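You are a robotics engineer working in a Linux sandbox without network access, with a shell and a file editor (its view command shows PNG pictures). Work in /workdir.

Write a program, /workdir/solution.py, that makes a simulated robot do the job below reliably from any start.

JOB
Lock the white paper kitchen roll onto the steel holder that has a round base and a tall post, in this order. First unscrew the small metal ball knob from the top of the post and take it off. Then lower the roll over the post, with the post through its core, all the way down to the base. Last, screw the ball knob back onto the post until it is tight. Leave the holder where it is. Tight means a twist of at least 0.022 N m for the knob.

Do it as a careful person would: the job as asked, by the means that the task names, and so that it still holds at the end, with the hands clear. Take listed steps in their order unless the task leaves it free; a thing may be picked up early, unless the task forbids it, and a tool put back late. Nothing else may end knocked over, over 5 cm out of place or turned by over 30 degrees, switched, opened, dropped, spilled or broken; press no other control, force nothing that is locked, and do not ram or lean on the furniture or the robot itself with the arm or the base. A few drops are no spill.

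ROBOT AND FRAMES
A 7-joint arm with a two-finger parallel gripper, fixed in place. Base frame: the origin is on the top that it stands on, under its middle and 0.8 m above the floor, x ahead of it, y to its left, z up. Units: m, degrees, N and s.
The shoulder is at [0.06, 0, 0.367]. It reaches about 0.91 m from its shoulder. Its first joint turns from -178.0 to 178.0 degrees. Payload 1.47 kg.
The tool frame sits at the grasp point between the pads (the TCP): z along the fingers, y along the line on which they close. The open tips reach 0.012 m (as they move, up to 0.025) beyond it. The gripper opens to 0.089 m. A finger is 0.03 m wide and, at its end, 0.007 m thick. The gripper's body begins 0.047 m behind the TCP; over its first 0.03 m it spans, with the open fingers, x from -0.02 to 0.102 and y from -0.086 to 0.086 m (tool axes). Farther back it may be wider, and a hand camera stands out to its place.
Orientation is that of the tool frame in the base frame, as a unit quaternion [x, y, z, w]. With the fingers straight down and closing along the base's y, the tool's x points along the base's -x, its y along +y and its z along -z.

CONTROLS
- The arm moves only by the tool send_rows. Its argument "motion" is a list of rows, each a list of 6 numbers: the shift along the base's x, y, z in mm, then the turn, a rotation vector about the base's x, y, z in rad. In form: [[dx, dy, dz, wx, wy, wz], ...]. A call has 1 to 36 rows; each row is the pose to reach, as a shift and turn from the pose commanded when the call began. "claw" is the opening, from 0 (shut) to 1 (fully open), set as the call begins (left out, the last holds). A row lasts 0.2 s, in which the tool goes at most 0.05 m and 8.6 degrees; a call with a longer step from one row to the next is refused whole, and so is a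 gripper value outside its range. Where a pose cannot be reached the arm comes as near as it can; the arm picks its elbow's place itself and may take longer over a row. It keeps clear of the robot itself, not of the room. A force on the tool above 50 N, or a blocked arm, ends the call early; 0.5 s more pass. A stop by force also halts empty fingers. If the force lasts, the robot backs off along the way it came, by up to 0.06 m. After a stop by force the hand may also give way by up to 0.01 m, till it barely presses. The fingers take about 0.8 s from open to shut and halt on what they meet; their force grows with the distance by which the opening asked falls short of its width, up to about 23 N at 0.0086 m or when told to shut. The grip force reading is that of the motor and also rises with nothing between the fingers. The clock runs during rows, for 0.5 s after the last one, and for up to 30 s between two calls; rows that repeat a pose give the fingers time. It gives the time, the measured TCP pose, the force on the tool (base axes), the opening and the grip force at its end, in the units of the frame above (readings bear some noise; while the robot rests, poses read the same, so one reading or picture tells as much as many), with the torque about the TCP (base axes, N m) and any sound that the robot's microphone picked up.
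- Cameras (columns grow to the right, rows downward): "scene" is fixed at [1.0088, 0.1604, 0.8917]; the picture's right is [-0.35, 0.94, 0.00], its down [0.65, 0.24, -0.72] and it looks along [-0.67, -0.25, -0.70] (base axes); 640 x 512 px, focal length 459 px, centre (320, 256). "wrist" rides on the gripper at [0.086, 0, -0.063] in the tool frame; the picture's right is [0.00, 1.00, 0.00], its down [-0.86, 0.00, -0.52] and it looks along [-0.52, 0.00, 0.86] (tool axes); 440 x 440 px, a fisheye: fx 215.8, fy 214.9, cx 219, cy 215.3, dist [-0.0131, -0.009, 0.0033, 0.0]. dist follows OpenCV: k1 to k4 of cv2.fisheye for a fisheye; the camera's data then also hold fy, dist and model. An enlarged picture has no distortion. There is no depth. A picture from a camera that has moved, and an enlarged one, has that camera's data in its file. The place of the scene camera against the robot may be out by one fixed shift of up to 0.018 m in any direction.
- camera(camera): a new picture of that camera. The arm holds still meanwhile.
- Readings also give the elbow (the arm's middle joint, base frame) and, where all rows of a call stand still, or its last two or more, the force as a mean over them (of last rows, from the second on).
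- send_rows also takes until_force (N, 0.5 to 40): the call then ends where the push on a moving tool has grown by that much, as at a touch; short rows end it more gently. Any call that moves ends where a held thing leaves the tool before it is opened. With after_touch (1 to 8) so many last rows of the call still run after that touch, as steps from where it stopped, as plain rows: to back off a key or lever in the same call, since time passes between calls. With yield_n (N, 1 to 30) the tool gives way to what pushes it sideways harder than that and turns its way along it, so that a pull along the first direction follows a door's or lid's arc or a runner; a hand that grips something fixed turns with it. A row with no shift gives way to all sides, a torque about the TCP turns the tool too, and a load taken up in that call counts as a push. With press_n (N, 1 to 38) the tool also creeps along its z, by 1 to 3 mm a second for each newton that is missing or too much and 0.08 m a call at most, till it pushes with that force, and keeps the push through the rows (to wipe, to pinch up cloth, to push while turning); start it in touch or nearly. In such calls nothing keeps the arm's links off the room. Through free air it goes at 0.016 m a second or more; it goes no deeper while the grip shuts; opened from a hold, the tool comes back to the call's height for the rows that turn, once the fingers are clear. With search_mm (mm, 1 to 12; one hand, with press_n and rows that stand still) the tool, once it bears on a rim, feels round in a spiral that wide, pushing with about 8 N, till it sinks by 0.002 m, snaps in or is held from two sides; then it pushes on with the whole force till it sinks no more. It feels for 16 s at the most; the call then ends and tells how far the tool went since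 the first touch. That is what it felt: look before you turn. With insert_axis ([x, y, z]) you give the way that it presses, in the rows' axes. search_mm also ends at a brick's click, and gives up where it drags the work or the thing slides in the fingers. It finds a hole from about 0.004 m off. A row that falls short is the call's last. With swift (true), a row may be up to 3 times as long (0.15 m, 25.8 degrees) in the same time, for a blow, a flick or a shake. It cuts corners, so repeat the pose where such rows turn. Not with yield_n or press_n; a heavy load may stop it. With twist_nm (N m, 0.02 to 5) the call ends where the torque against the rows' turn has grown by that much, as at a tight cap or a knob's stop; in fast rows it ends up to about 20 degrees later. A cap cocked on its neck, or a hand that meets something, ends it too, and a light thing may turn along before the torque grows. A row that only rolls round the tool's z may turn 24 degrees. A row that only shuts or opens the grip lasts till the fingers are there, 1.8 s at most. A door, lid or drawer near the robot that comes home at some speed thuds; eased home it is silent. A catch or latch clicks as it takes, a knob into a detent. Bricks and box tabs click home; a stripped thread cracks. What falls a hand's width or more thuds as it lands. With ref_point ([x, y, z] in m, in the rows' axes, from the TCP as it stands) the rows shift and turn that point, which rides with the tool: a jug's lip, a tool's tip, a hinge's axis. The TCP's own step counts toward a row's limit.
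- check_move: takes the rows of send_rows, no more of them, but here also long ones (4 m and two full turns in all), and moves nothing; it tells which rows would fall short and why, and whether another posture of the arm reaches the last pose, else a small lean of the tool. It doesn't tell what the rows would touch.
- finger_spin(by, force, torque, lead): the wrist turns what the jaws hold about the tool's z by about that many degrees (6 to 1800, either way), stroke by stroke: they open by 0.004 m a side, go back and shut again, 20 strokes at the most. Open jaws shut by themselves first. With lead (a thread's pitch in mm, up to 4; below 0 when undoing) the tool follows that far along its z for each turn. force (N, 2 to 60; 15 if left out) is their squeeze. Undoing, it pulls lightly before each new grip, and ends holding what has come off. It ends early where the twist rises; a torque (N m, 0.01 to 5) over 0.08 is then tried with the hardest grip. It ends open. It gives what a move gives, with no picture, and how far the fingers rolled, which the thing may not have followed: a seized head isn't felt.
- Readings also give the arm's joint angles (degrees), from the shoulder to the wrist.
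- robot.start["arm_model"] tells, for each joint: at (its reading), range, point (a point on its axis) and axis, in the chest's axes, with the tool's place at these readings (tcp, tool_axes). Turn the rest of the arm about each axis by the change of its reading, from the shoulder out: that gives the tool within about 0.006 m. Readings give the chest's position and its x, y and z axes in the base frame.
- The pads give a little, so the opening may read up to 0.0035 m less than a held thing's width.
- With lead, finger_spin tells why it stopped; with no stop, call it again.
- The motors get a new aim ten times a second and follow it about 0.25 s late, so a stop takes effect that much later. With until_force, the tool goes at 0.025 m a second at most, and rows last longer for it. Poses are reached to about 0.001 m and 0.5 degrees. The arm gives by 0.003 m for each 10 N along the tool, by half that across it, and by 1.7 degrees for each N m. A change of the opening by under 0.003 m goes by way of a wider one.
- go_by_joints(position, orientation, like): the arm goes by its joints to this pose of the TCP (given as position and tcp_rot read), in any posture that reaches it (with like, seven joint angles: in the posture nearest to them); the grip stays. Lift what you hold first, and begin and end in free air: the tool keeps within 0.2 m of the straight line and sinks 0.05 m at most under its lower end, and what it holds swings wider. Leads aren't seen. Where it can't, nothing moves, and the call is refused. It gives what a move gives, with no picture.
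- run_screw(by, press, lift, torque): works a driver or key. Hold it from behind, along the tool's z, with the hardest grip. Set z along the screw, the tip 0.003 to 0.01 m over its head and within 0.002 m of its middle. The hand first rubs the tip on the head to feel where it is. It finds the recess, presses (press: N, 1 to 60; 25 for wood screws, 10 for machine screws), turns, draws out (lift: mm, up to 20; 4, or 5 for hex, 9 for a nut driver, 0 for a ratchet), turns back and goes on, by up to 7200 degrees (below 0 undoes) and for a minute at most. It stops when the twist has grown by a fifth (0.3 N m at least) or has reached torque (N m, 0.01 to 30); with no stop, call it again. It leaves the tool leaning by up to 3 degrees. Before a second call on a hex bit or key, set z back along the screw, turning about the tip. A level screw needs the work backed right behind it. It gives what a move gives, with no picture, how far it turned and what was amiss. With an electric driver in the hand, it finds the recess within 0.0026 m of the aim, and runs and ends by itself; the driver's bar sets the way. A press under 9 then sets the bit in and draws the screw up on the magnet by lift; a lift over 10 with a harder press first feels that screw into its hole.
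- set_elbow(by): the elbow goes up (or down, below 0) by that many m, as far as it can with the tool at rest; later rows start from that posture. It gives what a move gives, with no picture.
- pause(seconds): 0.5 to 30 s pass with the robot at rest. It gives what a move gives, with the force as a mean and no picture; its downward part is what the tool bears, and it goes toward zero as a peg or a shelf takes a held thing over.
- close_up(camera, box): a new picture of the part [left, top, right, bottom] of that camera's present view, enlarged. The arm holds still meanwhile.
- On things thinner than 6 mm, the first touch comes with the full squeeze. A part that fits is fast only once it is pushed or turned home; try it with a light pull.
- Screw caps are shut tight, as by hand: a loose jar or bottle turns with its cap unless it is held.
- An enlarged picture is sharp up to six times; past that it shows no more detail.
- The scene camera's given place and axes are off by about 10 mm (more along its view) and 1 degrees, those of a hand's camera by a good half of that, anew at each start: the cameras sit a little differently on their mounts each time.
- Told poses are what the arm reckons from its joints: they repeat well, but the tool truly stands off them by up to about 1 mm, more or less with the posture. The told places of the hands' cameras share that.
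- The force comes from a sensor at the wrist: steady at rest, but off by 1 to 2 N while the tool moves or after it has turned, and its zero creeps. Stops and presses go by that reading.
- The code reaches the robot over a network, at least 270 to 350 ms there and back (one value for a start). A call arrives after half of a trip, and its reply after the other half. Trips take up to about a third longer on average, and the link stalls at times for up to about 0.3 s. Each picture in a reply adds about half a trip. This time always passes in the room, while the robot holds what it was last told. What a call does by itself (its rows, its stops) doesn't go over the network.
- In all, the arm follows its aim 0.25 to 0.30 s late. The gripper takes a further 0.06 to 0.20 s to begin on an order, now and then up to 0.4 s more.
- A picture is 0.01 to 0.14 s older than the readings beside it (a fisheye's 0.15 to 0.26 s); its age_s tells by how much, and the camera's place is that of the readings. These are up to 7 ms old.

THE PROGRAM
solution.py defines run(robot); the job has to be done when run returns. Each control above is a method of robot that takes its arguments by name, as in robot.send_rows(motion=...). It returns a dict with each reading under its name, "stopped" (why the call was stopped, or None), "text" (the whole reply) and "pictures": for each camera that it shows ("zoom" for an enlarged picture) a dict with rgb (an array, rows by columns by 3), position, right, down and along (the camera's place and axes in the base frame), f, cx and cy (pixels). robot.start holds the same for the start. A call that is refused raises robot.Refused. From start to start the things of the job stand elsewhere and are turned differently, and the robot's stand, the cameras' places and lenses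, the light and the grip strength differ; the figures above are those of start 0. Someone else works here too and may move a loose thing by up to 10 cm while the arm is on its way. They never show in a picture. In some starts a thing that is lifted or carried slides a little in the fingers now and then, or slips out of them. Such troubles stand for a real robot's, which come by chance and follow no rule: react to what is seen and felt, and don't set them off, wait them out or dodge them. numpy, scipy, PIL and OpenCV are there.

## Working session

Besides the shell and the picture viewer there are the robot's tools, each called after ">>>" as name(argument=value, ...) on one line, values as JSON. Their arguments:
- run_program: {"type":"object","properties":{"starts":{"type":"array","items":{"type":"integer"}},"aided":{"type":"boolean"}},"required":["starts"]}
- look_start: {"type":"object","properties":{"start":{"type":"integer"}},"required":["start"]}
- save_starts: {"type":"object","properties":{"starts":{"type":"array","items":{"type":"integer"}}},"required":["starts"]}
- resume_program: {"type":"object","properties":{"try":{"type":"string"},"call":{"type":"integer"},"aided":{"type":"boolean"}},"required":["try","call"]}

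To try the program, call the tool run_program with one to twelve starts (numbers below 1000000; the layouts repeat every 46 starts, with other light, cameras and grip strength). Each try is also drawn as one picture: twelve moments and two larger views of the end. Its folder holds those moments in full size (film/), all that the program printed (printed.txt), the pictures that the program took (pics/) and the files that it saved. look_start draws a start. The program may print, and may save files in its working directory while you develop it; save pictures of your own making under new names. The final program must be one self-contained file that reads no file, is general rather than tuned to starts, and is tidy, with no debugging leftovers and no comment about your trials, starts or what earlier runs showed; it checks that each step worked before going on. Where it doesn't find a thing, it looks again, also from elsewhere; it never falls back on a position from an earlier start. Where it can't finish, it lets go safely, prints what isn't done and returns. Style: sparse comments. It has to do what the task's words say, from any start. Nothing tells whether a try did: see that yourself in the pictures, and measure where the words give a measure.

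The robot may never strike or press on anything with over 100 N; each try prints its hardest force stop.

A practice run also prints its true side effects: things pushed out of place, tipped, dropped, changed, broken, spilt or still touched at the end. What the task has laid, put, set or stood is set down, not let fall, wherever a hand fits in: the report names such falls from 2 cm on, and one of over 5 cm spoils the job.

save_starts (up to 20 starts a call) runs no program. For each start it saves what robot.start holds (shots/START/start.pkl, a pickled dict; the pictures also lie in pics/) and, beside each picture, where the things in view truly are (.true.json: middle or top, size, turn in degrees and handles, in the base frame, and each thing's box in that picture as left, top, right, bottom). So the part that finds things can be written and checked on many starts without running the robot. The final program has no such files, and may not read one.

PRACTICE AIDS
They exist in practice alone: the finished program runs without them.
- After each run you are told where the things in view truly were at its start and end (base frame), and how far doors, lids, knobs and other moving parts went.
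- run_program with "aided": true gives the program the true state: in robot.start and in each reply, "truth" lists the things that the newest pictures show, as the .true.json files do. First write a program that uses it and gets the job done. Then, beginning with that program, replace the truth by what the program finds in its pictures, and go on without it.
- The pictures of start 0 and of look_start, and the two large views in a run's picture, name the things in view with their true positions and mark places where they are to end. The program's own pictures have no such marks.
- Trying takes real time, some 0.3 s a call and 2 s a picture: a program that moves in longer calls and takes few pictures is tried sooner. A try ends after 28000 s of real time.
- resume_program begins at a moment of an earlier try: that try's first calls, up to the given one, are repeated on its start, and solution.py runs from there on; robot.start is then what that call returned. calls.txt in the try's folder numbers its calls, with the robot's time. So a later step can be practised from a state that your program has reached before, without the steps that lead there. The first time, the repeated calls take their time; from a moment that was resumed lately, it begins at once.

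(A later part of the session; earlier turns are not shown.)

```bash
cd /workdir && cat parts/dev.py parts/motion.py
```

```text
import traceback
np.set_printoptions(precision=4, suppress=True, linewidth=200)
LOG = []; TRUTH = {}
def note_start(robot):
    LOG.append(open("log.txt", "w", buffering=1)); note_truth(robot.start)
def note(*a):
    if LOG: print(*[round(float(x), 4) if isinstance(x, (float, np.floating)) else x for x in a], file=LOG[0])
def note_truth(reply):
    for t in reply.get("truth") or []: TRUTH[t["name"].split()[-1]] = t
def note_reply(r):
    note_truth(r)
    note("  .", r["t"], r["position"], "J", [round(j) for j in r["joint angles"]], "F", r.get("mean force", r["contact_force"]), "T", r["ft_torque"][2], "op", r["opening"], (r["stopped"] or "")[:60], r.get("fingers rolled", ""), [str(r[k])[:90] for k in r if "sound" in k or "reach" in k] or "",
         [(k, t["centre"], t["tilt"], t["yaw"]) for k, t in TRUTH.items() if k in ("roll", "knob", "stand") and r["stopped"]] or "")
def truth_gap(name, p):
    return (np.array(p) - TRUTH[name]["centre"])[:2] if name in TRUTH else None
def truth_tool(name, arm, dz):
    return (arm.R.inv().apply(np.array(TRUTH[name]["centre"]) + [0, 0, dz] - arm.p), TRUTH[name]["tilt"]) if name in TRUTH else None
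def note_trace():
    note(traceback.format_exc())


class Trouble(Exception):
    pass


class Lost(Trouble):
    pass


def lean_to(direction, start=-UP):
    """The smallest turn that takes start to direction."""
    hinge = np.cross(start, direction)
    return Rot.from_rotvec(unit(hinge) * np.arctan2(np.linalg.norm(hinge), start @ direction))


class Arm:
    """Moves in absolute poses. A twist of 0 has the hand's camera on the side away from the robot."""

    def __init__(self, robot):
        self.robot = robot
        self.hub = np.array(robot.start["chest position"]) + robot.start["arm_model"]["point"][1]
        self.holding = None
        self.read(robot.start)

    def read(self, reply):
        self.joints = reply["joint angles"]
        self.p = np.array(reply["position"], float)
        self.R = Rot.from_quat(reply["tcp_rot"])
        self.opening = reply["opening"]
        self.force = np.array(reply.get("mean force", reply["contact_force"]), float)
        self.torque = np.array(reply["ft_torque"], float)
        stopped = reply["stopped"] or ""
        note_reply(reply)  #dev
        if self.holding and (self.opening < 0.012 or "left the tool" in stopped):
            thing, self.holding = self.holding, None
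            raise Lost(f"the {thing} slipped out of the fingers")
        return stopped

    def polar(self, p):
        return np.degrees(np.arctan2(p[1] - self.hub[1], p[0] - self.hub[0])), apart(p, self.hub)

    def place(self, bearing, radius, z):
        a = np.radians(bearing)
        return at(self.hub + radius * np.array([np.cos(a), np.sin(a), 0]), z)

    def outward(self, p):
        return unit((p - self.hub) * [1, 1, 0])

    def leaning(self, p, lean):
        """The turn that swings the fingers outward by lean degrees."""
        return Rot.from_rotvec(np.cross(self.outward(p), UP) * np.radians(lean))

    def hand(self, p, twist):
        return Rot.from_euler("z", self.polar(p)[0] + 180 - twist, degrees=True) * Rot.from_quat([0, 1, 0, 0])

    def split(self, p, R):
        """An orientation as twist and lean."""
        lean = lean_to(R.apply(UP))
        x = (lean.inv() * R).apply([1, 0, 0])
        return wrap(self.polar(p)[0] - np.degrees(np.arctan2(x[1], x[0]))), lean.as_rotvec()

    @property
    def twist(self):
        return self.joints[6] + wrap(self.split(self.p, self.R)[0] - self.joints[6])

    def reaches(self, p, R):
        along = R.apply(UP)
        wrist = p - 0.247 * along - 0.076 * unit(self.outward(p) - (self.outward(p) @ along) * along)
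        return np.linalg.norm(wrist - self.hub) < 0.637

    def above(self, p, z):
        """The place at height z nearest to p that the upright hand reaches."""
        bearing, radius = self.polar(p)
        farthest = 0.076 + np.sqrt(0.635 ** 2 - (z + 0.247 - self.hub[2]) ** 2)
        return self.place(bearing, np.clip(radius, 0.15, farthest), z)

    def send(self, poses, jaws=None, **options):
        """Run through poses; gives the reason if the move was stopped."""
        if jaws is not None:
            options["claw"] = float(np.clip(jaws / JAWS, 0, 1))
        while poses:
            n = 1
            while n < min(36, len(poses)) and (poses[n][1] * self.R.inv()).magnitude() < 2.9:
                n += 1
            rows = [np.r_[(p - self.p) * 1000, (R * self.R.inv()).as_rotvec()].tolist() for p, R in poses[:n]]
            stopped = self.read(self.robot.send_rows(motion=rows, **options))
            if stopped and not options.keys() & {"until_force", "twist_nm"}:
                raise Trouble(f"the arm was {stopped}")
            if stopped:
                return stopped
            if np.linalg.norm(poses[n - 1][0] - self.p) > 0.015:
                raise Trouble("the arm did not get where it was sent")
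            poses = poses[n:]
        return ""

    def line(self, p, R=None, step=0.02, spin=6.0, hold=1, **options):
        turn = np.zeros(3) if R is None else (R * self.R.inv()).as_rotvec()
        n = int(np.ceil(max(np.linalg.norm(p - self.p) / step, np.degrees(np.linalg.norm(turn)) / spin, 1)))
        parts = [(i + 1) / n for i in range(n)] + [1.0] * hold
        return self.send([(self.p + t * (p - self.p), Rot.from_rotvec(t * turn) * self.R) for t in parts], **options)

    def arc(self, p, R, step=0.03, spin=6.0, **options):
        """Round the robot's front to a pose, easing in and out and never winding the wrist up."""
        a = np.r_[self.polar(self.p), self.p[2], self.twist, self.split(self.p, self.R)[1]]
        twist, lean = self.split(p, R)
        d = np.r_[self.polar(p), p[2], twist, lean] - a
        length = np.hypot(np.radians(d[0]) * max(a[1], a[1] + d[1]), np.hypot(d[1], d[2]))
        angle = abs(d[0] - d[3]) + np.degrees(np.linalg.norm(d[4:]))
        poses = []
        for t in eased(max(length / step, angle / spin, abs(d[0]) / spin)):
            c = a + t * d
            q = self.place(*c[:3])
            poses.append((q, Rot.from_rotvec(c[4:]) * self.hand(q, c[3])))
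        return self.send(poses, **options)

    def roll(self, by, pivot=None, spin=18.0, **options):
        """Turn the hand clockwise, seen from above, about the upright through pivot."""
        pivot = self.p if pivot is None else pivot
        n = int(np.ceil(abs(by) / spin)) or 1
        turns = [Rot.from_euler("z", -by * min(i / n, 1), degrees=True) for i in range(1, n + 2)]
        return self.send([(pivot + turn.apply(self.p - pivot), turn * self.R) for turn in turns], **options)

    def by_joints(self, p, twist):
        """To an upright pose with the elbow up, if there is a way."""
        try:
            stopped = self.read(self.robot.go_by_joints(
                position=p.tolist(), orientation=self.hand(p, twist).as_quat().tolist(),
                like=[float(self.polar(p)[0]), 0, 0, 100, 0, 100, float(twist)]))
        except self.robot.Refused:
            note("by_joints refused", p, twist)  #dev
            return False
        if stopped:
            raise Trouble(f"the arm was {stopped}")
        return True

    def rise(self, z=TRAVEL):
        if self.p[2] < z - 0.005:
            p = self.above(self.p, z)
            self.arc(p, self.hand(p, np.clip(self.twist, -170, 170)))

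    def travel(self, p, twist, z=TRAVEL):
        """Over everything on the table to the place above p."""
        self.rise()
        goal = self.above(p, z)
        if self.by_joints(goal, twist):
            return
        bearing = self.polar(self.p)[0]
        if abs(bearing) > 110:
            # Behind the mast: draw the hand in and pass inside it.
            for radius in (0.3, 0.15):
                any(self.by_joints(self.place(bearing + more, radius, 0.5), 0) for more in (0, 30, -30))
            self.by_joints(self.place(np.clip(bearing, -80, 80), 0.15, 0.5), 0)
            if self.by_joints(goal, twist):
                return
        self.arc(goal, self.hand(goal, twist))

    def settle(self, p, R):
        for _ in range(3):
            if np.linalg.norm(p - self.p) < 0.0004 and (R * self.R.inv()).magnitude() < 0.005:
                break
            self.line(p, R, step=0.006, spin=3.0)

    def feel(self, p, R=None, step=0.005, force=3.0):
        """Toward a pose till something is touched; tells whether it was."""
        return bool(self.line(p, R, step=step, spin=2.0, until_force=force))

    def jaws(self, width):
        self.send([(self.p, self.R)] * 6, jaws=width)

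    def grip(self, thing, least, most):
        self.jaws(0)
        self.holding = thing if least < self.opening < most else None
        return bool(self.holding)

    def release(self, width):
        self.holding = None
        self.jaws(width)

    def rest(self):
        self.read(self.robot.pause(seconds=0.5))


def eased(rows):
    """Shares of a way that takes about so many rows, starting and ending gently."""
    n = int(np.ceil(rows)) + 2
    pace = np.minimum(np.minimum(np.arange(1, n + 1), np.arange(n, 0, -1)), 3)
    return list(np.cumsum(pace) / pace.sum()) + [1.0]


class Eyes:
    def __init__(self, arm):
        self.arm, self.robot = arm, arm.robot
        self.mount = np.zeros(6)
        self.view = None

    def scene(self):
        return View(self.robot.camera(camera="scene")["pictures"]["scene"])

    def look(self):
        reply = self.robot.camera(camera="wrist")
        note_truth(reply)  #dev
        self.view = View(reply["pictures"]["wrist"], self.arm.R, self.mount)
        return self.view

    def close_up(self, point, radius):
        """An enlarged picture of what lies within radius of a point in the last view."""
        size = len(self.view.rgb)
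        half = int(np.clip(self.view.pic["f"] * radius / np.linalg.norm(point - self.view.eye), 36, 0.3 * size))
        u, v = np.clip(self.view.project(point), half, size - half).astype(int).tolist()
        reply = self.robot.close_up(camera="wrist", box=[u - half, v - half, u + half, v + half])
        return View(reply["pictures"]["zoom"], self.arm.R, self.mount)

    def pick_out(self, view, shape, centre, span, depth=0.006):
        """The likeliest place of an upright thing within span of centre: (score, foot)."""
        step = 2 * np.linalg.norm(centre + shape.z[-1] * UP - view.eye) / view.pic["f"]
        step = max(step, span / 150)
        found = search(view, shape, centre, span, step, blur=1.2, gap=0.015)
        best = max((snap(view, shape, foot, UP, 2 * step, depth) for _, foot in found),
                   key=lambda one: one[0], default=(0.0, centre))
        note("pick_out", [round(f[0], 2) for f in found], round(best[0], 2), best[1])  #dev
        return best

    def measure(self, shape, foot, span=0.005, depth=0.006):
        """An upright thing's foot from a close-up: (score, foot, that view)."""
        size = np.hypot(shape.r.max(), 0.5 * (shape.z[-1] - shape.z[0]))
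        view = self.close_up(foot + shape.middle * UP, 1.25 * size + span)
        score, foot = snap(view, shape, foot, UP, span, depth)
        foot, _, share = fit([view], shape, foot, shift=[max(depth, 0.003)] * 3, reach=3)
        note("measure", round(score, 2), round(share, 2), foot)  #dev
        return score, foot, view
```

```bash
cd /workdir && cat parts/job.py
```

```text
class Job:
    def __init__(self, robot):
        self.robot = robot
        self.arm = Arm(robot)
        self.eyes = Eyes(self.arm)
        self.views = []
        self.post = self.roll = self.knob = None
        self.turns = 0.0

    # Finding things

    def hints(self, shape, last):
        """Places worth a look: where it last was, what the scene camera shows, then all round."""
        if last is not None:
            yield last, 0.16
        hub = at(self.arm.hub, 0)
        found = search(self.eyes.scene(), shape, hub, 0.92, 0.004, blur=1.2, keep=3, gap=0.1,
                       where=lambda p: abs(self.arm.polar(p)[0]) < 125 and apart(p, hub) > 0.12)
        note("scene", [(round(s, 2), f) for s, f in found])  #dev
        for score, foot in found:
            if score > 0.33:
                yield foot, 0.16
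        bearings = sorted(range(-100, 101, 40), key=lambda b: abs(b - self.arm.polar(self.arm.p)[0]))
        for bearing in bearings:
            for radius in (0.33, 0.68):
                yield self.arm.place(bearing, radius, 0), 0.3

    def find(self, shape, name, least, last=None):
        """Go above a standing thing and give its foot."""
        for hint, span in self.hints(shape, last):
            for _ in range(3):
                self.arm.travel(hint, self.grip_twist(hint))
                view = self.eyes.look()
                self.views.append(view)
                score, foot = self.eyes.pick_out(view, shape, at(hint, 0), span, depth=0.015)
                if score < 0.8 * least:
                    break
                if score > least and apart(foot, hint) < 0.08:
                    return at(foot, 0)
                hint, span = foot, 0.08
        raise Trouble(f"the {name} was not found")

    def grip_twist(self, p):
        return 0 if apart(p, self.arm.hub) < 0.27 else -90

    def calibrate(self):
        """See the post from three sides: that gives its place and how the hand's camera really sits."""
        arm, eyes = self.arm, self.eyes
        p = arm.above(self.post, HOVER)
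        arm.arc(p, arm.hand(p, -90))
        sightings = []
        for turn in (0, 90, 90):
            if turn:
                arm.roll(turn)
            self.views.append(eyes.look())
            score, foot = eyes.pick_out(eyes.view, HOLDER, self.post, 0.03, depth=0.015)
            if score < 0.4:
                return False
            foot, axis, _ = fit([eyes.view], HOLDER, foot, tilt=1)
            for shape, z, depth, doubt in ((KNOB, SEAT, 0.012, 0.0012), (BASE, 0.0, 0.02, 0.005)):
                score, seen, view = eyes.measure(shape, foot + z * axis, 0.006, depth)
                if score > 0.4:
                    sightings.append((view, seen + shape.middle * UP, z + shape.middle, doubt))
        if len(sightings) < 5:
            return False
        mount, post, worst = solve_mount(sightings, self.post)
        note("mount", mount, "post", post, "worst", worst, "err", truth_gap("stand", post))  #dev
        if worst > 4:
            return False
        eyes.mount, self.post = mount, post
        for view in self.views:
            view.aim(mount)
        return True

    def survey(self):
        self.arm.jaws(JAWS)
        for _ in range(3):
            self.post = self.find(HOLDER, "holder", 0.42, self.post)
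            if self.calibrate():
                break
        else:
            raise Trouble("the holder could not be measured")
        self.roll = self.find(ROLL, "roll", 0.55)
        bearing, radius = self.arm.polar(self.post)
        for more in (0.15, 0.3, -0.15, None):
            if self.parking()[0] > 0.025 or more is None:
                break
            self.arm.travel(self.arm.place(bearing, radius + more, 0), 90)
            self.views.append(self.eyes.look())
            self.arm.roll(-180)
            self.views.append(self.eyes.look())

    # Room for the hand at table height

    def hand_room(self, points, twist):
        """The gap that the hand and the wrist leave to the post and the roll when down at these points."""
        out = self.arm.outward(points)
        camera = points + 0.086 * Rot.from_euler("z", -twist, degrees=True).apply(out)
        gaps = []
        for thing in (self.post, self.roll):
            behind = np.clip(np.sum((points - thing) * out, -1, keepdims=True), 0, 0.14)
            gaps += [apart(points - behind * out, thing) - 0.07, apart(camera, thing) - 0.03]
        return np.min(gaps, 0) - ROLL_RADIUS

    def free_twist(self, p):
        return max((0, -45, 45, -90, 90), key=lambda twist: min(self.hand_room(p, twist), 0.04))

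    def parking(self, shun=()):
        """The best place to stand the knob on: (margin, place)."""
        points, room = bare_table(self.views)
        if not len(points):
            return -1.0, None
        radius = apart(points, self.arm.hub)
        hand = np.max([self.hand_room(points, twist) for twist in (0, -90, 90)], 0)
        margin = np.min([room - 0.04, hand, radius - 0.24, 0.68 - radius]
                        + [apart(points, p) - 0.04 for p in shun], 0)
        best = np.argmax(np.minimum(margin, 0.07) - 0.04 * apart(points, self.post))
        note("parking", margin[best], room[best], hand[best], points[best])  #dev
        return margin[best], points[best]

    # Taking the knob off

    def over_knob(self):
        """Hover over the knob on its post, and follow the holder if it has been moved."""
        arm, eyes = self.arm, self.eyes
        for _ in range(3):
            if apart(arm.p, self.post) > 0.02:
                arm.travel(self.post, 0)
            p = at(self.post, HOVER)
            arm.arc(p, arm.hand(p, 0), jaws=0.05)
            eyes.look()
            score, foot, view = eyes.measure(KNOB, at(self.post, SEAT), 0.008)
            if score > 0.45:
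                foot = at(slide(view, KNOB, foot, SEAT), 0)
                if apart(foot, self.post) > 0.0012:
                    self.post = foot
                return
            self.post = self.find(HOLDER, "holder", 0.42, self.post)
        raise Trouble("the knob was not seen on the post")

    def unscrew(self):
        arm = self.arm
        for _ in range(3):
            self.over_knob()
            R = arm.hand(self.post, 0)
            arm.settle(at(self.post, SEAT + KNOB_GRIP + 0.03), R)
            if not arm.feel(at(self.post, SEAT + KNOB_GRIP), R, step=0.004, force=4):
                arm.settle(at(self.post, SEAT + KNOB_GRIP), R)
                if arm.grip("knob", 0.026, 0.036):
                    break
            arm.release(0.05)
            arm.line(at(arm.p, HOVER))
        else:
            raise Trouble("the fingers did not get round the knob")
        arm.holding = None
        for force in (15, 15, 15, 25, 40):
            reply = self.robot.finger_spin(by=-1800, lead=-PITCH_MM, force=force)
            self.turns += abs(reply["fingers rolled"])
            if "come off" in arm.read(reply):
                break
        else:
            raise Trouble("the knob does not come off")
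        note("turns", self.turns)  #dev
        if not arm.grip("knob", 0.026, 0.036):
            raise Lost("the knob slipped out of the fingers")
        if arm.feel(arm.p + 0.012 * UP, step=0.002):
            raise Trouble("the knob is still caught on the post")

    def held_knob(self):
        """The knob's foot in the tool's axes."""
        arm = self.arm
        score, foot, _ = self.eyes.measure(KNOB, arm.p + arm.R.apply([0, 0, KNOB_GRIP + 0.003]), 0.008, 0.008)
        held = arm.R.inv().apply(foot - arm.p) * [1, 0, 1]
        note("held knob", arm.R.inv().apply(foot - arm.p), "true", truth_tool("knob", arm, -0.0125))  #dev
        return held if score > 0.35 else np.array([0, 0, KNOB_GRIP])

    def park(self):
        """Stand the knob on a bare part of the table."""
        arm, eyes = self.arm, self.eyes
        tried = []
        arm.line(at(arm.p, HOVER))
        for _ in range(5):
            margin, spot = self.parking(tried)
            if margin < 0:
                break
            p = at(spot, HOVER)
            arm.arc(p, arm.hand(p, self.free_twist(spot)))
            score, foot = eyes.pick_out(eyes.look(), ROLL, self.roll, 0.13)
            if score > 0.5:
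                self.roll = at(foot, 0)
            if self.hand_room(spot, arm.twist) < 0:
                continue
            tried.append(spot)
            arm.line(at(spot, 0.1), step=0.025)
            eyes.look()
            low = self.held_knob()[2]
            if not arm.feel(at(spot, low + 0.008), force=4):
                if arm.feel(at(spot, low - 0.005), step=0.001) and arm.p[2] < low + 0.004:
                    arm.line(arm.p + 0.0007 * UP)
                    arm.release(0.05)
                    self.knob = spot
                    arm.line(at(spot, HOVER), step=0.025)
                    return
            arm.line(at(spot, HOVER), step=0.025)
        raise Trouble("no bare place was found for the knob")

    def take_knob_off(self):
        try:
            self.unscrew()
            self.park()
        except Lost as lost:
            print(f"{lost}; looking for it")
            self.knob = at(self.arm.p, 0)
            self.arm.rise()

    # The roll

    def wall_grip(self, foot):
        """The pose that pinches the roll's wall, one finger in the core; the hand leans if it is far."""
        arm = self.arm
        upright = arm.hand(foot, self.grip_twist(foot))
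        for lean in range(46):
            sine = np.sin(np.radians(lean))
            p = at(foot, ROLL_HEIGHT) - upright.apply(WALL_GRIP + [0, 0.002 + 0.01 * sine, -0.02 * sine])
            R = arm.leaning(foot, lean) * upright
            if arm.reaches(p, R) and arm.reaches(p - R.apply([0, 0, 0.05]), R):
                return p, R
        raise Trouble("the roll is out of reach")

    def pick_roll(self):
        arm, eyes = self.arm, self.eyes
        for _ in range(4):
            self.roll = self.find(ROLL, "roll", 0.55, self.roll)
            p, R = self.wall_grip(self.roll)
            back = R.apply([0, 0, -0.05])
            arm.arc(p + back, R, jaws=0.066)
            score, foot = eyes.pick_out(eyes.look(), ROLL, self.roll, 0.02)
            if score < 0.5:
                continue
            foot = fit([eyes.view], ROLL, foot, shift=(0.01, 0.01, 0.001))[0]
            self.roll = at(foot, 0)
            note("roll err", truth_gap("roll", foot), foot)  #dev
            p, R = self.wall_grip(self.roll)
            arm.settle(p + back, R)
            if not arm.feel(p, R, force=4) and arm.grip("roll", 0.022, 0.04):
                arm.line(arm.p + 0.4 * back, step=0.005)
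                return
            arm.release(0.066)
            arm.line(p + back, R, step=0.01)
        raise Trouble("the roll could not be gripped")

    def roll_pose(self, foot, twist, held):
        """The pose that has the held roll's foot there, as upright as the arm's reach allows."""
        offset, axis = held
        R = self.arm.hand(foot, twist)
        upright = lean_to(UP, R.apply(axis)) * R
        for lean in np.arange(0, 50, 0.5):
            R = self.arm.leaning(foot, lean) * upright
            if self.arm.reaches(foot - R.apply(offset), R):
                break
        return foot - R.apply(offset), R

    def carry_roll(self, goal, held):
        """Bring the roll's foot to goal, high enough to clear the post before it gets near."""
        arm = self.arm
        start = arm.p + arm.R.apply(held[0])
        start[2] = max(start[2], 0.08)
        twist = self.grip_twist(self.roll) if arm.p[2] < TRAVEL else self.grip_twist(self.post)
        arm.arc(*self.roll_pose(start, twist, held), step=0.015, spin=2.5)
        a = np.r_[arm.polar(start), twist]
        d = np.r_[arm.polar(goal), self.grip_twist(self.post)] - a
        way = np.hypot(np.radians(d[0]) * max(a[1], a[1] + d[1]), d[1])
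        climb = goal[2] - start[2]
        ramp = np.clip(way - 0.11, 0, 0.25)
        steep = np.hypot(ramp, climb) + 1e-6
        length = steep + way - ramp
        poses = []
        for t in eased(max(length / 0.022, length / (way + 1e-3) * max(abs(d[0]), abs(d[0] - d[2])) / 6)):
            up = min(t * length / steep, 1)
            c = a + d * (up * ramp + max(t * length - steep, 0)) / (way + 1e-9)
            poses.append(self.roll_pose(arm.place(c[0], c[1], start[2] + up * climb), c[2], held))
        arm.send(poses)

    def held_roll(self, view, held):
        """The roll's foot and axis in the tool's axes. The grip presses it oval."""
        arm = self.arm
        view = view.squeezed(arm.p + arm.R.apply([0, -0.007, 0]), [1.02, 0.85, 1])
        fits = [fit([view], HELD_ROLL, arm.p + arm.R.apply(held[0] + [0, 0, slid]), arm.R.apply(held[1]),
                    shift=[0.005] * 3, tilt=2, reach=14) for slid in (0, 0.006, 0.012)]
        foot, axis, share = max(fits, key=lambda one: one[2])
        note("held roll", share, arm.R.inv().apply(foot - arm.p), arm.R.inv().apply(axis), "mid", arm.R.inv().apply(foot + 0.1125 * axis - arm.p), "true", truth_tool("roll", arm, 0))  #dev
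        return (arm.R.inv().apply(foot - arm.p), arm.R.inv().apply(axis)) if share > 0.4 else held

    def follow_holder(self):
        """Check the post's place by its base; tells whether the base was seen."""
        eyes = self.eyes
        score, foot = eyes.pick_out(eyes.view, BASE, self.post, 0.01)
        if score < 0.35:
            score, foot = eyes.pick_out(eyes.close_up(self.post, 0.2), BASE, self.post, 0.12)
        if score < 0.35:
            return False
        _, foot, view = eyes.measure(BASE, at(foot, 0), 0.006, 0.0)
        foot = slide(view, BASE, foot, 0)
        note("base off", foot - self.post)  #dev
        if apart(foot, self.post) > 0.004:
            self.post = foot
        return True

    def lower_roll(self):
        arm, eyes = self.arm, self.eyes
        held = (WALL_GRIP + ROLL_HEIGHT * UP, -UP)
        clear = STUD_TOP + 0.02
        self.carry_roll(at(self.post, clear), held)
        for nudge in ((0, 0), (0, 0), (1, 0), (-1, 0), (0, 1), (0, -1)):
            held = self.held_roll(eyes.look(), held)
            if not self.follow_holder():
                self.carry_roll(at(self.post, clear) - arm.R.apply([0.12, 0, 0]) * [1, 1, 0], held)
                eyes.look()
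                if not self.follow_holder():
                    raise Trouble("the holder is no longer to be seen")
            aim = self.post + arm.R.apply(np.r_[nudge, 0]) * [0.004, 0.004, 0]

            def down(top, bottom, step):
                heights = np.linspace(top, bottom, int(abs(top - bottom) / step) + 2)[1:]
                return [self.roll_pose(at(aim, z), self.grip_twist(self.post), held) for z in heights]

            arm.arc(*down(clear, STUD_TOP + 0.008, 1)[0], step=0.015, spin=3)
            if not arm.send(down(STUD_TOP + 0.008, SEAT - 0.015, 0.002), until_force=3):
                break
            note("blocked at entry")  #dev
            arm.line(*down(SEAT, clear, 1)[0], step=0.01)
        else:
            raise Trouble("the roll's core did not go over the post")
        arm.send(down(SEAT - 0.015, 0.10, 0.005), until_force=4)

        # Make way for the post beside the finger in the core, then go on till the roll or the hand meets the holder.
        aside = arm.R.apply([0, -1, 0]) * [1, 1, 0]
        aim = self.post + 0.0045 * aside
        arm.feel(*down(0.10, 0.085, 1)[0], force=4)
        arm.feel(*down(0.085, 0.04, 1)[0], force=4)
        arm.feel(*down(0.04, BASE_TOP - 0.004, 1)[0], step=0.0012)
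        left = (arm.p + arm.R.apply(held[0]))[2] - BASE_TOP
        note("left to fall", left)  #dev
        if left > 0.04:
            raise Trouble("the roll sticks on the post")
        arm.line(arm.p + 0.001 * UP)
        arm.holding = None
        arm.line(arm.p + 0.003 * aside, step=0.001, hold=4, jaws=arm.opening + 0.008)
        arm.line(at(arm.p, HOVER), step=0.008)

    def roll_is_on(self):
        """Whether the roll stands on the base with the post in its core."""
        arm, eyes = self.arm, self.eyes
        if apart(arm.p, self.post) > 0.06:
            arm.travel(self.post, self.grip_twist(self.post))
        p = at(self.post, HOVER)
        arm.line(p, arm.hand(p, arm.twist), jaws=JAWS)
        score, foot = eyes.pick_out(eyes.look(), ROLL, at(self.post, BASE_TOP), 0.02)
        foot = fit([eyes.view], ROLL, foot)[0]
        note("roll on?", score, foot - self.post)  #dev
        if score > 0.45 and apart(foot, self.post) < 0.016 and abs(foot[2] - BASE_TOP) < 0.006:
            self.roll = self.post
            return True
        return False

    def put_roll_on(self):
        for _ in range(4):
            try:
                self.pick_roll()
                self.lower_roll()
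            except Lost as lost:
                print(f"{lost}; looking for it")
                self.roll = at(self.arm.p, 0)
                self.arm.rise()
                if apart(self.roll, self.post) > 0.06:
                    continue
            if self.roll_is_on():
                return
        raise Trouble("the roll did not get onto the post")

    # Putting the knob back

    def find_knob(self):
        arm, eyes = self.arm, self.eyes
        for hint in [self.knob] + [self.knob + 0.2 * unit(np.array([x, y, 0.0])) for x, y in ((1, 0), (0, 1), (-1, 0), (0, -1))]:
            arm.travel(hint, self.free_twist(hint))
            eyes.look()
            score, foot = eyes.pick_out(eyes.close_up(hint, 0.16), KNOB, hint, 0.15)
            if score > 0.4:
                score, foot, view = eyes.measure(KNOB, foot, 0.004, 0.02)
                if score > 0.5:
                    return slide(view, KNOB, foot, 0)
        raise Trouble("the knob was not found")

    def pick_knob(self):
        arm, eyes = self.arm, self.eyes
        for _ in range(4):
            self.knob = self.find_knob()
            R = arm.hand(self.knob, self.free_twist(self.knob))
            arm.arc(at(self.knob, HOVER), R, jaws=0.05)
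            arm.line(at(self.knob, 0.075), R, step=0.025)
            eyes.look()
            score, foot, view = eyes.measure(KNOB, self.knob, 0.008)
            if score > 0.45:
                self.knob = slide(view, KNOB, foot, 0)
                note("knob err", truth_gap("knob", self.knob))  #dev
                arm.settle(at(self.knob, KNOB_GRIP + 0.025), R)
                if not arm.feel(at(self.knob, KNOB_GRIP), R, step=0.003, force=4):
                    arm.settle(at(self.knob, KNOB_GRIP), R)
                    if arm.grip("knob", 0.026, 0.036):
                        arm.line(at(arm.p, HOVER), step=0.02)
                        return
            arm.release(0.05)
            arm.line(at(arm.p, HOVER), step=0.025)
        raise Trouble("the knob could not be gripped")

    def find_stud(self):
        eyes = self.eyes
        score, foot, view = eyes.measure(STUD, self.post, 0.006, 0.003)
        if score > 0.4:
            note("stud off", slide(view, STUD, foot, 0) - self.post, truth_gap("stand", slide(view, STUD, foot, 0)))  #dev
            self.post = self.roll = slide(view, STUD, foot, 0)
            return True
        score, foot = eyes.pick_out(eyes.view, ROLL, at(self.post, BASE_TOP), 0.13)
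        if score > 0.45:
            self.post = self.roll = at(foot, 0)
        return False

    def seat_knob(self):
        """Set the knob on the stud and catch the thread."""
        arm, eyes = self.arm, self.eyes
        for nudge in ((0, 0), (0, 0), (1, 0), (-1, 0), (0, 1), (0, -1), (2, 0), (-2, 0)):
            p = at(self.post, HOVER)
            R = arm.hand(p, -45)
            arm.arc(p, R)
            eyes.look()
            if not self.find_stud():
                continue
            held = self.held_knob()
            aim = self.post - R.apply(held + 0.0015 * np.r_[nudge, 0])
            arm.settle(aim + (STUD_TOP + 0.006) * UP, R)
            touched = arm.feel(aim + (SEAT + 0.002) * UP, R, step=0.0008, force=2.5)
            note("seated at", touched, arm.p[2] - held[2], arm.force)  #dev
            if touched and arm.p[2] - held[2] < STUD_TOP - 0.0025:
                arm.holding = None
                arm.roll(90, self.post, spin=8)
                arm.release(0.042)
                arm.settle(at(self.post, STUD_TOP - 0.005 + KNOB_GRIP), arm.hand(self.post, arm.twist))
                return
            arm.line(at(arm.p, HOVER), step=0.01)
        raise Trouble("the knob did not go onto the post")

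    def tighten(self):
        """Spin the knob most of the way down, then turn slowly so that the holder is not dragged round."""
        arm = self.arm
        left = min(self.turns, 2400) - 550
        while left > 30:
            reply = self.robot.finger_spin(by=min(left, 1800), lead=PITCH_MM, torque=0.05)
            left -= max(abs(reply["fingers rolled"]), 30)
            if arm.read(reply):
                break
        for _ in range(14):
            arm.roll(-60 - arm.twist, jaws=0.042)
            arm.settle(at(self.post, SEAT + KNOB_GRIP + 0.0008), arm.hand(self.post, -60))
            if not arm.grip("knob", 0.026, 0.036):
                raise Lost("the knob is no longer on the post")
            arm.holding = None
            slack = arm.torque[2]
            for _ in range(4):
                if arm.twist > 55 or not arm.roll(65 - arm.twist, spin=3.6, twist_nm=0.07):
                    break
                arm.rest()
                note("twist", arm.torque[2] - slack)  #dev
                if arm.torque[2] - slack > 0.05:
                    arm.release(0.05)
                    return
            arm.release(0.042)
        raise Trouble("the knob does not get tight")

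    def knob_is_home(self):
        arm, eyes = self.arm, self.eyes
        arm.line(at(arm.p, HOVER), step=0.01)
        eyes.look()
        score, foot, view = eyes.measure(KNOB, at(self.post, SEAT), 0.008)
        note("knob home?", score, foot - at(self.post, SEAT))  #dev
        return score > 0.4 and abs(foot[2] - SEAT) < 0.004

    def put_knob_on(self):
        for _ in range(4):
            try:
                self.pick_knob()
                self.seat_knob()
                self.tighten()
            except Lost as lost:
                print(f"{lost}; looking for it")
                self.knob = at(self.arm.p, 0)
                self.arm.rise()
                continue
            if not self.knob_is_home():
                raise Trouble("the knob is tight, but not seen all the way down")
            return
        raise Trouble("the knob keeps slipping out of the fingers")

    def let_go(self):
        """Set down what is still held, and take the hand away."""
        arm = self.arm
        thing = arm.holding
        if thing == "roll":
            held = (WALL_GRIP + ROLL_HEIGHT * UP, -UP)
            arm.line(*self.roll_pose(at(arm.p + arm.R.apply(held[0]), STUD_TOP + 0.02), arm.twist, held), step=0.01)
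            self.carry_roll(at(self.roll, STUD_TOP + 0.02), held)
            arm.feel(*self.wall_grip(self.roll))
        elif thing == "knob":
            spot = self.parking()[1] if self.knob is None else self.knob
            if spot is not None:
                arm.travel(spot, self.free_twist(spot))
                arm.feel(at(spot, KNOB_GRIP - 0.003))
        if arm.opening < 0.045:
            arm.release(0.045)
        arm.rise()


def run(robot):
    note_start(robot)  #dev
    job = Job(robot)
    steps = [(job.survey, "finding the holder and the roll"),
             (job.take_knob_off, "taking the knob off"),
             (job.put_roll_on, "lowering the roll over the post"),
             (job.put_knob_on, "screwing the knob back on tight")]
    for done, (step, _) in enumerate(steps):
        try:
            note("STEP", _)  #dev
            step()
        except (Trouble, robot.Refused) as why:
            note_trace()  #dev
            print(f"Not done: {'; '.join(name for _, name in steps[done:])} ({why}).")
            break
    else:
        print("Done: the roll is on the holder and the knob is tight.")
    try:
        job.let_go()
    except (Trouble, robot.Refused) as why:
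        print(f"The hand could not be taken clear ({why}).")
```

```bash
cd /workdir && cat off.py mont.py build.py; ls runs | tail -30; cat runs/013_start6/log.txt | sed -n 60,150p
```

```text
import json,sys,numpy as np,cv2,pickle
from PIL import Image
def load(path):
    d=json.load(open(path.replace('.png','.json'))); d['rgb']=np.array(Image.open(path).convert('RGB')); return d
def draw(view,items,scale=1):
    im=cv2.resize(view.rgb,None,fx=scale,fy=scale,interpolation=cv2.INTER_CUBIC).copy()
    for k,(shape,foot,axis) in enumerate(items):
        p,t,_=shape.outline(foot,axis,view.eye,fine=2)
        for u in (view.project(p)+0.5)*scale-0.5:
            if np.abs(u).max()<5000: cv2.circle(im,(int(round(u[0])),int(round(u[1]))),1,[(255,0,0),(0,255,0),(0,200,255),(255,0,255)][k%4],-1)
    return im
def sheet(ims,out,cols=3):
    h=max(i.shape[0] for i in ims); w=max(i.shape[1] for i in ims)
    M=np.zeros((h*((len(ims)+cols-1)//cols),w*min(cols,len(ims)),3),np.uint8)
    for k,i in enumerate(ims): M[h*(k//cols):h*(k//cols)+i.shape[0],w*(k%cols):w*(k%cols)+i.shape[1]]=i
    Image.fromarray(M).save(out)
import glob,re,ast
def run11(s):
    """pictures of run 011 by tag, with truth"""
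    d=f'runs/011_start{s}'; files=sorted(glob.glob(d+'/pics/*.png'))[2:]
    lines=[l for l in open(d+'/printed.txt') if ' t None ' in l]
    groups=[]
    for f in files:
        if 'zoom' in f: groups[-1].append(f)
        else: groups.append([f])
    out=[]
    for l,g in zip(lines,groups):
        tag=l.split(' t None')[0]; p=np.array([float(x) for x in re.search(r'\[([^\]]*)\]',l).group(1).split()])
        tr={a.strip():(np.array(b),c) for a,b,c in ast.literal_eval(l[l.rindex('[('):])} if '[(' in l else {}
        out.append((tag,p,tr,g))
    return out
S11=[0,4,5,6,11,14,15,16,17,26,31,34]
def toolof(pic):
    from scipy.spatial.transform import Rotation as Rot
    A=np.array([pic[k] for k in('right','down','along')]).T
    B=np.array([[0,1,0],[-0.8552,0,-0.5182],[-0.5182,0,0.8552]]).T
    return Rot.from_matrix(A@B.T)
import sys
from PIL import Image, ImageDraw
def mont(files,out,cols=3,cell=None):
    ims=[Image.open(f).convert('RGB') for f in files]
    if cell: ims=[i.resize((cell,int(i.height*cell/i.width)),Image.LANCZOS) for i in ims]
    w=max(i.width for i in ims); h=max(i.height for i in ims)
    M=Image.new('RGB',(w*min(cols,len(ims)),h*((len(ims)+cols-1)//cols)))
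    for k,i in enumerate(ims):
        M.paste(i,(w*(k%cols),h*(k//cols))); ImageDraw.Draw(M).text((w*(k%cols)+3,h*(k//cols)+3),'/'.join(files[k].split('/')[-3::2]),fill=(255,0,0))
    M.save(out)
if __name__=='__main__':
    mont(sys.argv[4:],sys.argv[1],int(sys.argv[2]),int(sys.argv[3]) or None)
import sys
dev='final' not in sys.argv
src=''.join(open(f'parts/{n}.py').read() for n in ['vision','things']+(['dev'] if dev else [])+['motion','job'])
if not dev: src=''.join(l for l in src.splitlines(True) if not l.rstrip().endswith('#dev'))
open('solution.py','w').write(src); compile(src,'solution.py','exec'); print(len(src.splitlines()),'lines')
003_start8
004_start8
005_start8
006_start8
007_start8
008_start8
009_start8
010_start8
011_start0
011_start11
011_start14
011_start15
011_start16
011_start17
011_start26
011_start31
011_start34
011_start4
011_start5
011_start6
012_start14
012_start15
012_start26
013_start0
013_start15
013_start26
013_start4
013_start6
013_start8
  . 318.5 [0.4435, -0.4216, 0.2784] J [-47, 22, -1, 97, 0, 62, -90] F [-0.1, 0.3, 0.0] T 0.01 op 0.0665    
pick_out [0.7, 0.07, 0.07, 0.06] 0.71 [ 0.4687 -0.4435  0.0001]
roll err [0.0002 0.0012] [ 0.4702 -0.4428  0.0007]
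  . 320.6 [0.447, -0.418, 0.2774] J [-46, 22, -1, 97, 0, 62, -90] F [-0.5, 0.2, -0.3] T 0.0 op 0.0665    
  . 321.9 [0.4471, -0.4175, 0.2786] J [-47, 21, -1, 98, 1, 61, -91] F [-0.1, 0.3, -0.3] T 0.0 op 0.0665    
  . 323.4 [0.447, -0.4176, 0.2783] J [-46, 21, -1, 97, 0, 62, -90] F [-0.4, 0.3, 0.0] T 0.0 op 0.0665    
  . 326.7 [0.4474, -0.4179, 0.2273] J [-46, 25, -1, 101, 0, 54, -90] F [0.0, -0.2, -0.2] T 0.0 op 0.0665    
  . 329.4 [0.4474, -0.418, 0.2284] J [-46, 25, -1, 101, 0, 54, -90] F [0.43, -0.54, 0.53] T 0.0 op 0.0315    
  . 331.5 [0.4471, -0.4184, 0.2476] J [-46, 23, -1, 99, 0, 57, -90] F [0.0, -0.1, -1.6] T -0.01 op 0.0312    
  . 334.1 [0.4467, -0.4178, 0.3081] J [-46, 20, -1, 94, 0, 66, -90] F [0.3, -0.2, -1.8] T 0.0 op 0.0312    
  . 340.7 [0.1777, -0.1668, 0.5229] J [-54, -48, 0, 122, 0, 106, 10] F [0.2, 0.4, -2.0] T -0.01 op 0.0308    
held roll 0.6737 [-0.0001  0.0334  0.2303] [ 0.0032 -0.0019 -1.    ] mid [0.0003 0.0332 0.1178] true (array([0.0001, 0.0318, 0.116 ]), 0)
pick_out [0.33, 0.25, 0.2, 0.15] 0.36 [ 0.1478 -0.1791 -0.002 ]
measure 0.57 0.42 [ 0.1492 -0.1816 -0.0002]
base off [ 0.0005 -0.0009  0.    ]
  . 343.8 [0.1781, -0.1657, 0.5131] J [-51, -49, -2, 124, -1, 104, 12] F [0.1, 0.1, -1.8] T 0.01 op 0.0308    
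  . 348.3 [0.1785, -0.1657, 0.4782] J [-51, -52, -2, 132, -1, 100, 12] F [-0.1, -0.1, -2.1] T 0.01 op 0.0308    
  . 355.2 [0.1776, -0.1654, 0.3311] J [-49, -60, -4, 160, -4, 80, 13] F [0.3, -0.5, -1.2] T 0.0 op 0.0308    
  . 357.2 [0.1819, -0.1628, 0.3149] J [-48, -59, -4, 162, -3, 77, 13] F [-0.8, 0.0, -1.4] T 0.0 op 0.0308    
  . 360.1 [0.1817, -0.1629, 0.27] J [-49, -58, -4, 169, -4, 69, 13] F [0.1, -0.2, -1.9] T -0.01 op 0.0308    
  . 363.9 [0.1822, -0.1633, 0.2558] J [-49, -57, -5, 171, -4, 66, 13] F [0.6, 0.3, -0.2] T 0.0 op 0.0308 stopped in row 15: the force on the tool changed by as much    [('stand', [0.149, -0.18, 0.138], 0, 63.0), ('roll', [0.153, -0.177, 0.14], 0, 126.0), ('knob', [0.415, -0.292, 0.013], 0, -48.0)]
left to fall 0.0135
  . 365.2 [0.1819, -0.1632, 0.2574] J [-49, -57, -5, 171, -4, 66, 13] F [0.3, 0.0, -2.1] T -0.01 op 0.0308    
  . 367.7 [0.1846, -0.1614, 0.2571] J [-48, -57, -4, 171, -4, 66, 14] F [-0.08, 0.01, -0.24] T -0.01 op 0.0384    
  . 370.9 [0.1845, -0.1616, 0.3302] J [-48, -59, -4, 159, -3, 79, 14] F [-0.1, 0.4, 0.2] T 0.0 op 0.0384    
  . 372.6 [0.1488, -0.1807, 0.3302] J [-51, -60, -10, 160, -8, 80, 19] F [0.2, 0.6, -0.8] T 0.0 op 0.0889    
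pick_out [0.71, 0.19, 0.19, 0.15] 0.73 [ 0.1532 -0.1766  0.0087]
roll on? 0.7328 [0.0048 0.0009 0.0144]
STEP screwing the knob back on tight
  . 375.4 [0.1485, -0.1803, 0.4] J [-50, -58, -8, 147, -7, 90, 19] F [0.0, 0.3, -0.7] T 0.0 op 0.0889    
  . 377.8 [0.4161, -0.2922, 0.3995] J [-38, -3, -2, 109, 0, 75, 0] F [0.7, -0.4, -0.1] T 0.01 op 0.0889    
pick_out [0.82, 0.44, 0.43, 0.43] 0.84 [ 0.4128 -0.2911 -0.0101]
measure 0.9 0.91 [ 0.4112 -0.2905 -0.0147]
  . 382.0 [0.4132, -0.292, 0.3302] J [-37, -2, -2, 119, 0, 63, 0] F [0.3, -0.4, -0.2] T 0.01 op 0.0502    
  . 385.4 [0.4143, -0.292, 0.0756] J [-37, 26, -2, 130, 3, 23, -2] F [0.5, -0.4, -0.2] T 0.0 op 0.0502    
measure 0.75 0.67 [ 0.4154 -0.2926  0.0014]
knob err [-0.0003 -0.    ]
  . 388.6 [0.414, -0.2924, 0.0509] J [-38, 30, -2, 130, 3, 20, -3] F [-0.2, -0.2, 0.0] T 0.0 op 0.0502    
  . 390.0 [0.4146, -0.2921, 0.0519] J [-36, 30, -3, 130, 3, 20, -1] F [0.4, 0.0, -0.2] T 0.0 op 0.0502    
  . 391.3 [0.4157, -0.2921, 0.0519] J [-37, 30, -2, 129, 3, 20, -2] F [0.2, -0.3, 0.1] T 0.0 op 0.0502    
  . 394.2 [0.4141, -0.2917, 0.0259] J [-37, 35, -2, 129, 3, 16, -2] F [0.1, 0.1, 0.0] T 0.01 op 0.0502    
  . 395.6 [0.415, -0.2918, 0.027] J [-38, 35, -2, 128, 4, 17, -3] F [0.1, 0.1, 0.1] T 0.0 op 0.0502    
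  . 396.9 [0.414, -0.2921, 0.0257] J [-37, 35, -2, 129, 3, 17, -2] F [0.0, 0.2, -0.1] T 0.01 op 0.0502    
  . 398.3 [0.4155, -0.2921, 0.0269] J [-37, 35, -2, 128, 3, 17, -2] F [0.2, 0.2, 0.1] T 0.0 op 0.0502    
  . 400.8 [0.4152, -0.2918, 0.0268] J [-37, 35, -2, 128, 4, 17, -2] F [0.11, 0.05, 0.13] T 0.0 op 0.0319    
  . 405.1 [0.4153, -0.2921, 0.3299] J [-34, -2, -5, 118, 0, 63, 0] F [0.0, 0.2, -0.1] T 0.0 op 0.0319    
  . 407.7 [0.2491, -0.2518, 0.3299] J [-42, -32, -10, 145, -6, 66, -20] F [-0.2, -0.1, 0.2] T 0.0 op 0.0 stopped in row 9: the held thing left the tool; the commande   [('stand', [0.149, -0.18, 0.138], 0, 63.0), ('roll', [0.153, -0.177, 0.125], 0, 123.0), ('knob', [0.342, -0.285, 0.013], 0, -77.0)]
  . 409.8 [0.2505, -0.2509, 0.3995] J [-41, -33, -9, 135, -5, 78, -20] F [0.1, -0.1, 0.1] T 0.0 op 0.0    
  . 411.4 [0.2495, -0.2518, 0.4] J [-52, -32, -1, 135, -1, 78, 1] F [0.1, 0.4, -0.4] T 0.01 op 0.0    
pick_out [0.85, 0.53, 0.41, 0.39] 0.87 [ 0.342  -0.2847  0.0031]
measure 0.9 0.78 [ 0.3416 -0.2842  0.0004]
  . 416.0 [0.3412, -0.284, 0.3301] J [-47, -13, 2, 130, 1, 63, -1] F [-0.2, 0.0, -0.2] T 0.01 op 0.0502    
  . 419.3 [0.3412, -0.2841, 0.075] J [-47, 20, 2, 143, -2, 18, 2] F [0.1, 0.2, -0.1] T 0.0 op 0.0502    
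measure 0.71 0.59 [ 0.337  -0.2807 -0.0068]
knob err [-0.0015  0.0011]
  . 422.4 [0.3412, -0.2842, 0.0519] J [-47, 24, 1, 142, -2, 14, 2] F [0.2, 0.0, 0.1] T 0.0 op 0.0502    
  . 423.8 [0.341, -0.2844, 0.0508] J [-47, 24, 1, 142, -2, 14, 2] F [0.3, 0.0, 0.0] T 0.0 op 0.0502    
  . 425.1 [0.3397, -0.2835, 0.0518] J [-48, 24, 2, 143, -2, 13, 1] F [0.3, -0.1, -0.4] T 0.0 op 0.0502    
  . 428.0 [0.3407, -0.2838, 0.0264] J [-46, 29, 1, 141, -2, 10, 2] F [0.0, 0.2, -0.1] T 0.0 op 0.0502    
  . 429.3 [0.3404, -0.2836, 0.0264] J [-47, 29, 1, 141, -2, 9, 1] F [-0.3, -0.3, 0.3] T 0.0 op 0.0502    
  . 430.9 [0.3403, -0.2847, 0.0262] J [-46, 29, 1, 141, -2, 10, 2] F [-0.3, 0.1, 0.2] T -0.01 op 0.0502    
  . 432.3 [0.34, -0.2834, 0.027] J [-46, 29, 1, 141, -2, 10, 2] F [-0.7, 0.2, -0.3] T 0.0 op 0.0502    
  . 434.8 [0.3402, -0.2834, 0.027] J [-46, 29, 1, 141, -2, 10, 2] F [-0.65, 0.37, 0.0] T -0.01 op 0.0323    
  . 439.1 [0.3403, -0.2831, 0.3302] J [-45, -14, 0, 131, 0, 63, 0] F [-0.6, 0.2, -0.3] T 0.0 op 0.0323    
  . 442.2 [0.1491, -0.1812, 0.3295] J [-50, -60, -10, 160, -9, 80, -34] F [-0.5, -0.1, -0.3] T 0.0 op 0.0319    
measure 0.75 0.83 [ 0.1492 -0.1812  0.0006]
stud off [ 0.0001 -0.0004  0.    ] [-0.0002 -0.0011]
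measure 0.67 0.55 [ 0.1485 -0.1813  0.2984]
held knob [-0.0005  0.0004  0.0311] true (array([ 0.003 , -0.0001,  0.027 ]), 0)
  . 445.9 [0.1492, -0.1814, 0.3123] J [-51, -61, -10, 163, -9, 78, -35] F [-0.2, 0.1, -0.2] T 0.0 op 0.0319    
  . 447.2 [0.1491, -0.1812, 0.3123] J [-51, -60, -10, 162, -9, 78, -35] F [-0.1, 0.1, -0.2] T 0.0 op 0.0319    
  . 448.6 [0.1502, -0.181, 0.3119] J [-51, -60, -10, 162, -9, 78, -35] F [-0.4, 0.1, 0.3] T 0.0 op 0.0319    
  . 452.5 [0.1493, -0.1803, 0.3024] J [-51, -61, -11, 164, -10, 76, -35] F [0.2, 0.2, 0.0] T 0.0 op 0.0319 stopped in row 15: the force on the tool changed by as much    [('stand', [0.149, -0.18, 0.138], 0, 63.0), ('roll', [0.153, -0.177, 0.125], 0, 123.0), ('knob', [0.152, -0.181, 0.288], 0, -43.0)]
seated at True 0.2713 [0.2 0.2 0. ]
  . 456.1 [0.1493, -0.1819, 0.3021] J [-50, -60, -12, 164, -10, 76, 56] F [-0.6, 1.1, -1.4] T -0.01 op 0.0312    
  . 458.6 [0.1493, -0.1819, 0.3021] J [-50, -60, -11, 164, -10, 76, 56] F [-0.36, 1.25, -1.4] T 0.0 op 0.0426    
  . 460.0 [0.1492, -0.1815, 0.2965] J [-50, -60, -12, 165, -10, 75, 56] F [-0.6, 1.0, -1.1] T 0.0 op 0.0426    
  . 461.3 [0.1481, -0.1805, 0.2964] J [-50, -60, -12, 165, -10, 75, 56] F [-0.7, 1.4, -1.4] T 0.0 op 0.0426    
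  . 462.7 [0.1495, -0.1815, 0.2962] J [-50, -61, -11, 165, -10, 75, 56] F [-0.5, 0.9, -1.3] T -0.01 op 0.0426    
  . 486.4 [0.1487, -0.1813, 0.2959] J [27, -110, -43, 157, -52, 126, -56] F [0.05, 0.81, -0.76] T 0.0 op 0.0144 the twist at the wrist rose to the torque asked for 1.0  [('stand', [0.149, -0.18, 0.138], 0, 63.0), ('roll', [0.154, -0.177, 0.125], 0, 123.0), ('knob', [0.148, -0.184, 0.288], 0, -125.0)]
  . 488.3 [0.1486, -0.1812, 0.2959] J [3, -89, -44, 160, -45, 103, -7] F [0.4, -0.2, 0.1] T 0.0 op 0.0426    
  . 489.6 [0.1488, -0.1812, 0.2904] J [2, -89, -44, 161, -46, 103, -8] F [0.3, -0.1, -0.2] T 0.0 op 0.0426    
  . 492.3 [0.1488, -0.1812, 0.2904] J [2, -89, -44, 161, -46, 103, -8] F [0.13, 0.18, -0.29] T -0.01 op 0.0076    
  . 495.1 [0.1491, -0.1813, 0.3998] J [9, -79, -32, 143, -33, 110, -7] F [0.7, 0.3, -0.5] T -0.01 op 0.0 stopped in row 7: the held thing left the tool; the commande   [('stand', [0.146, -0.183, 0.138], 0, 68.0), ('roll', [0.152, -0.178, 0.125], 0, 128.0), ('knob', [0.148, -0.184, 0.288], 0, -125.0)]
Traceback (most recent call last):
  File "solution.py", line 1067, in put_knob_on
    self.tighten()
    ~~~~~~~~~~~~^^
  File "solution.py", line 1040, in tighten
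    raise Lost("the knob is no longer on the post")
<run_path>.Lost: the knob is no longer on the post
```

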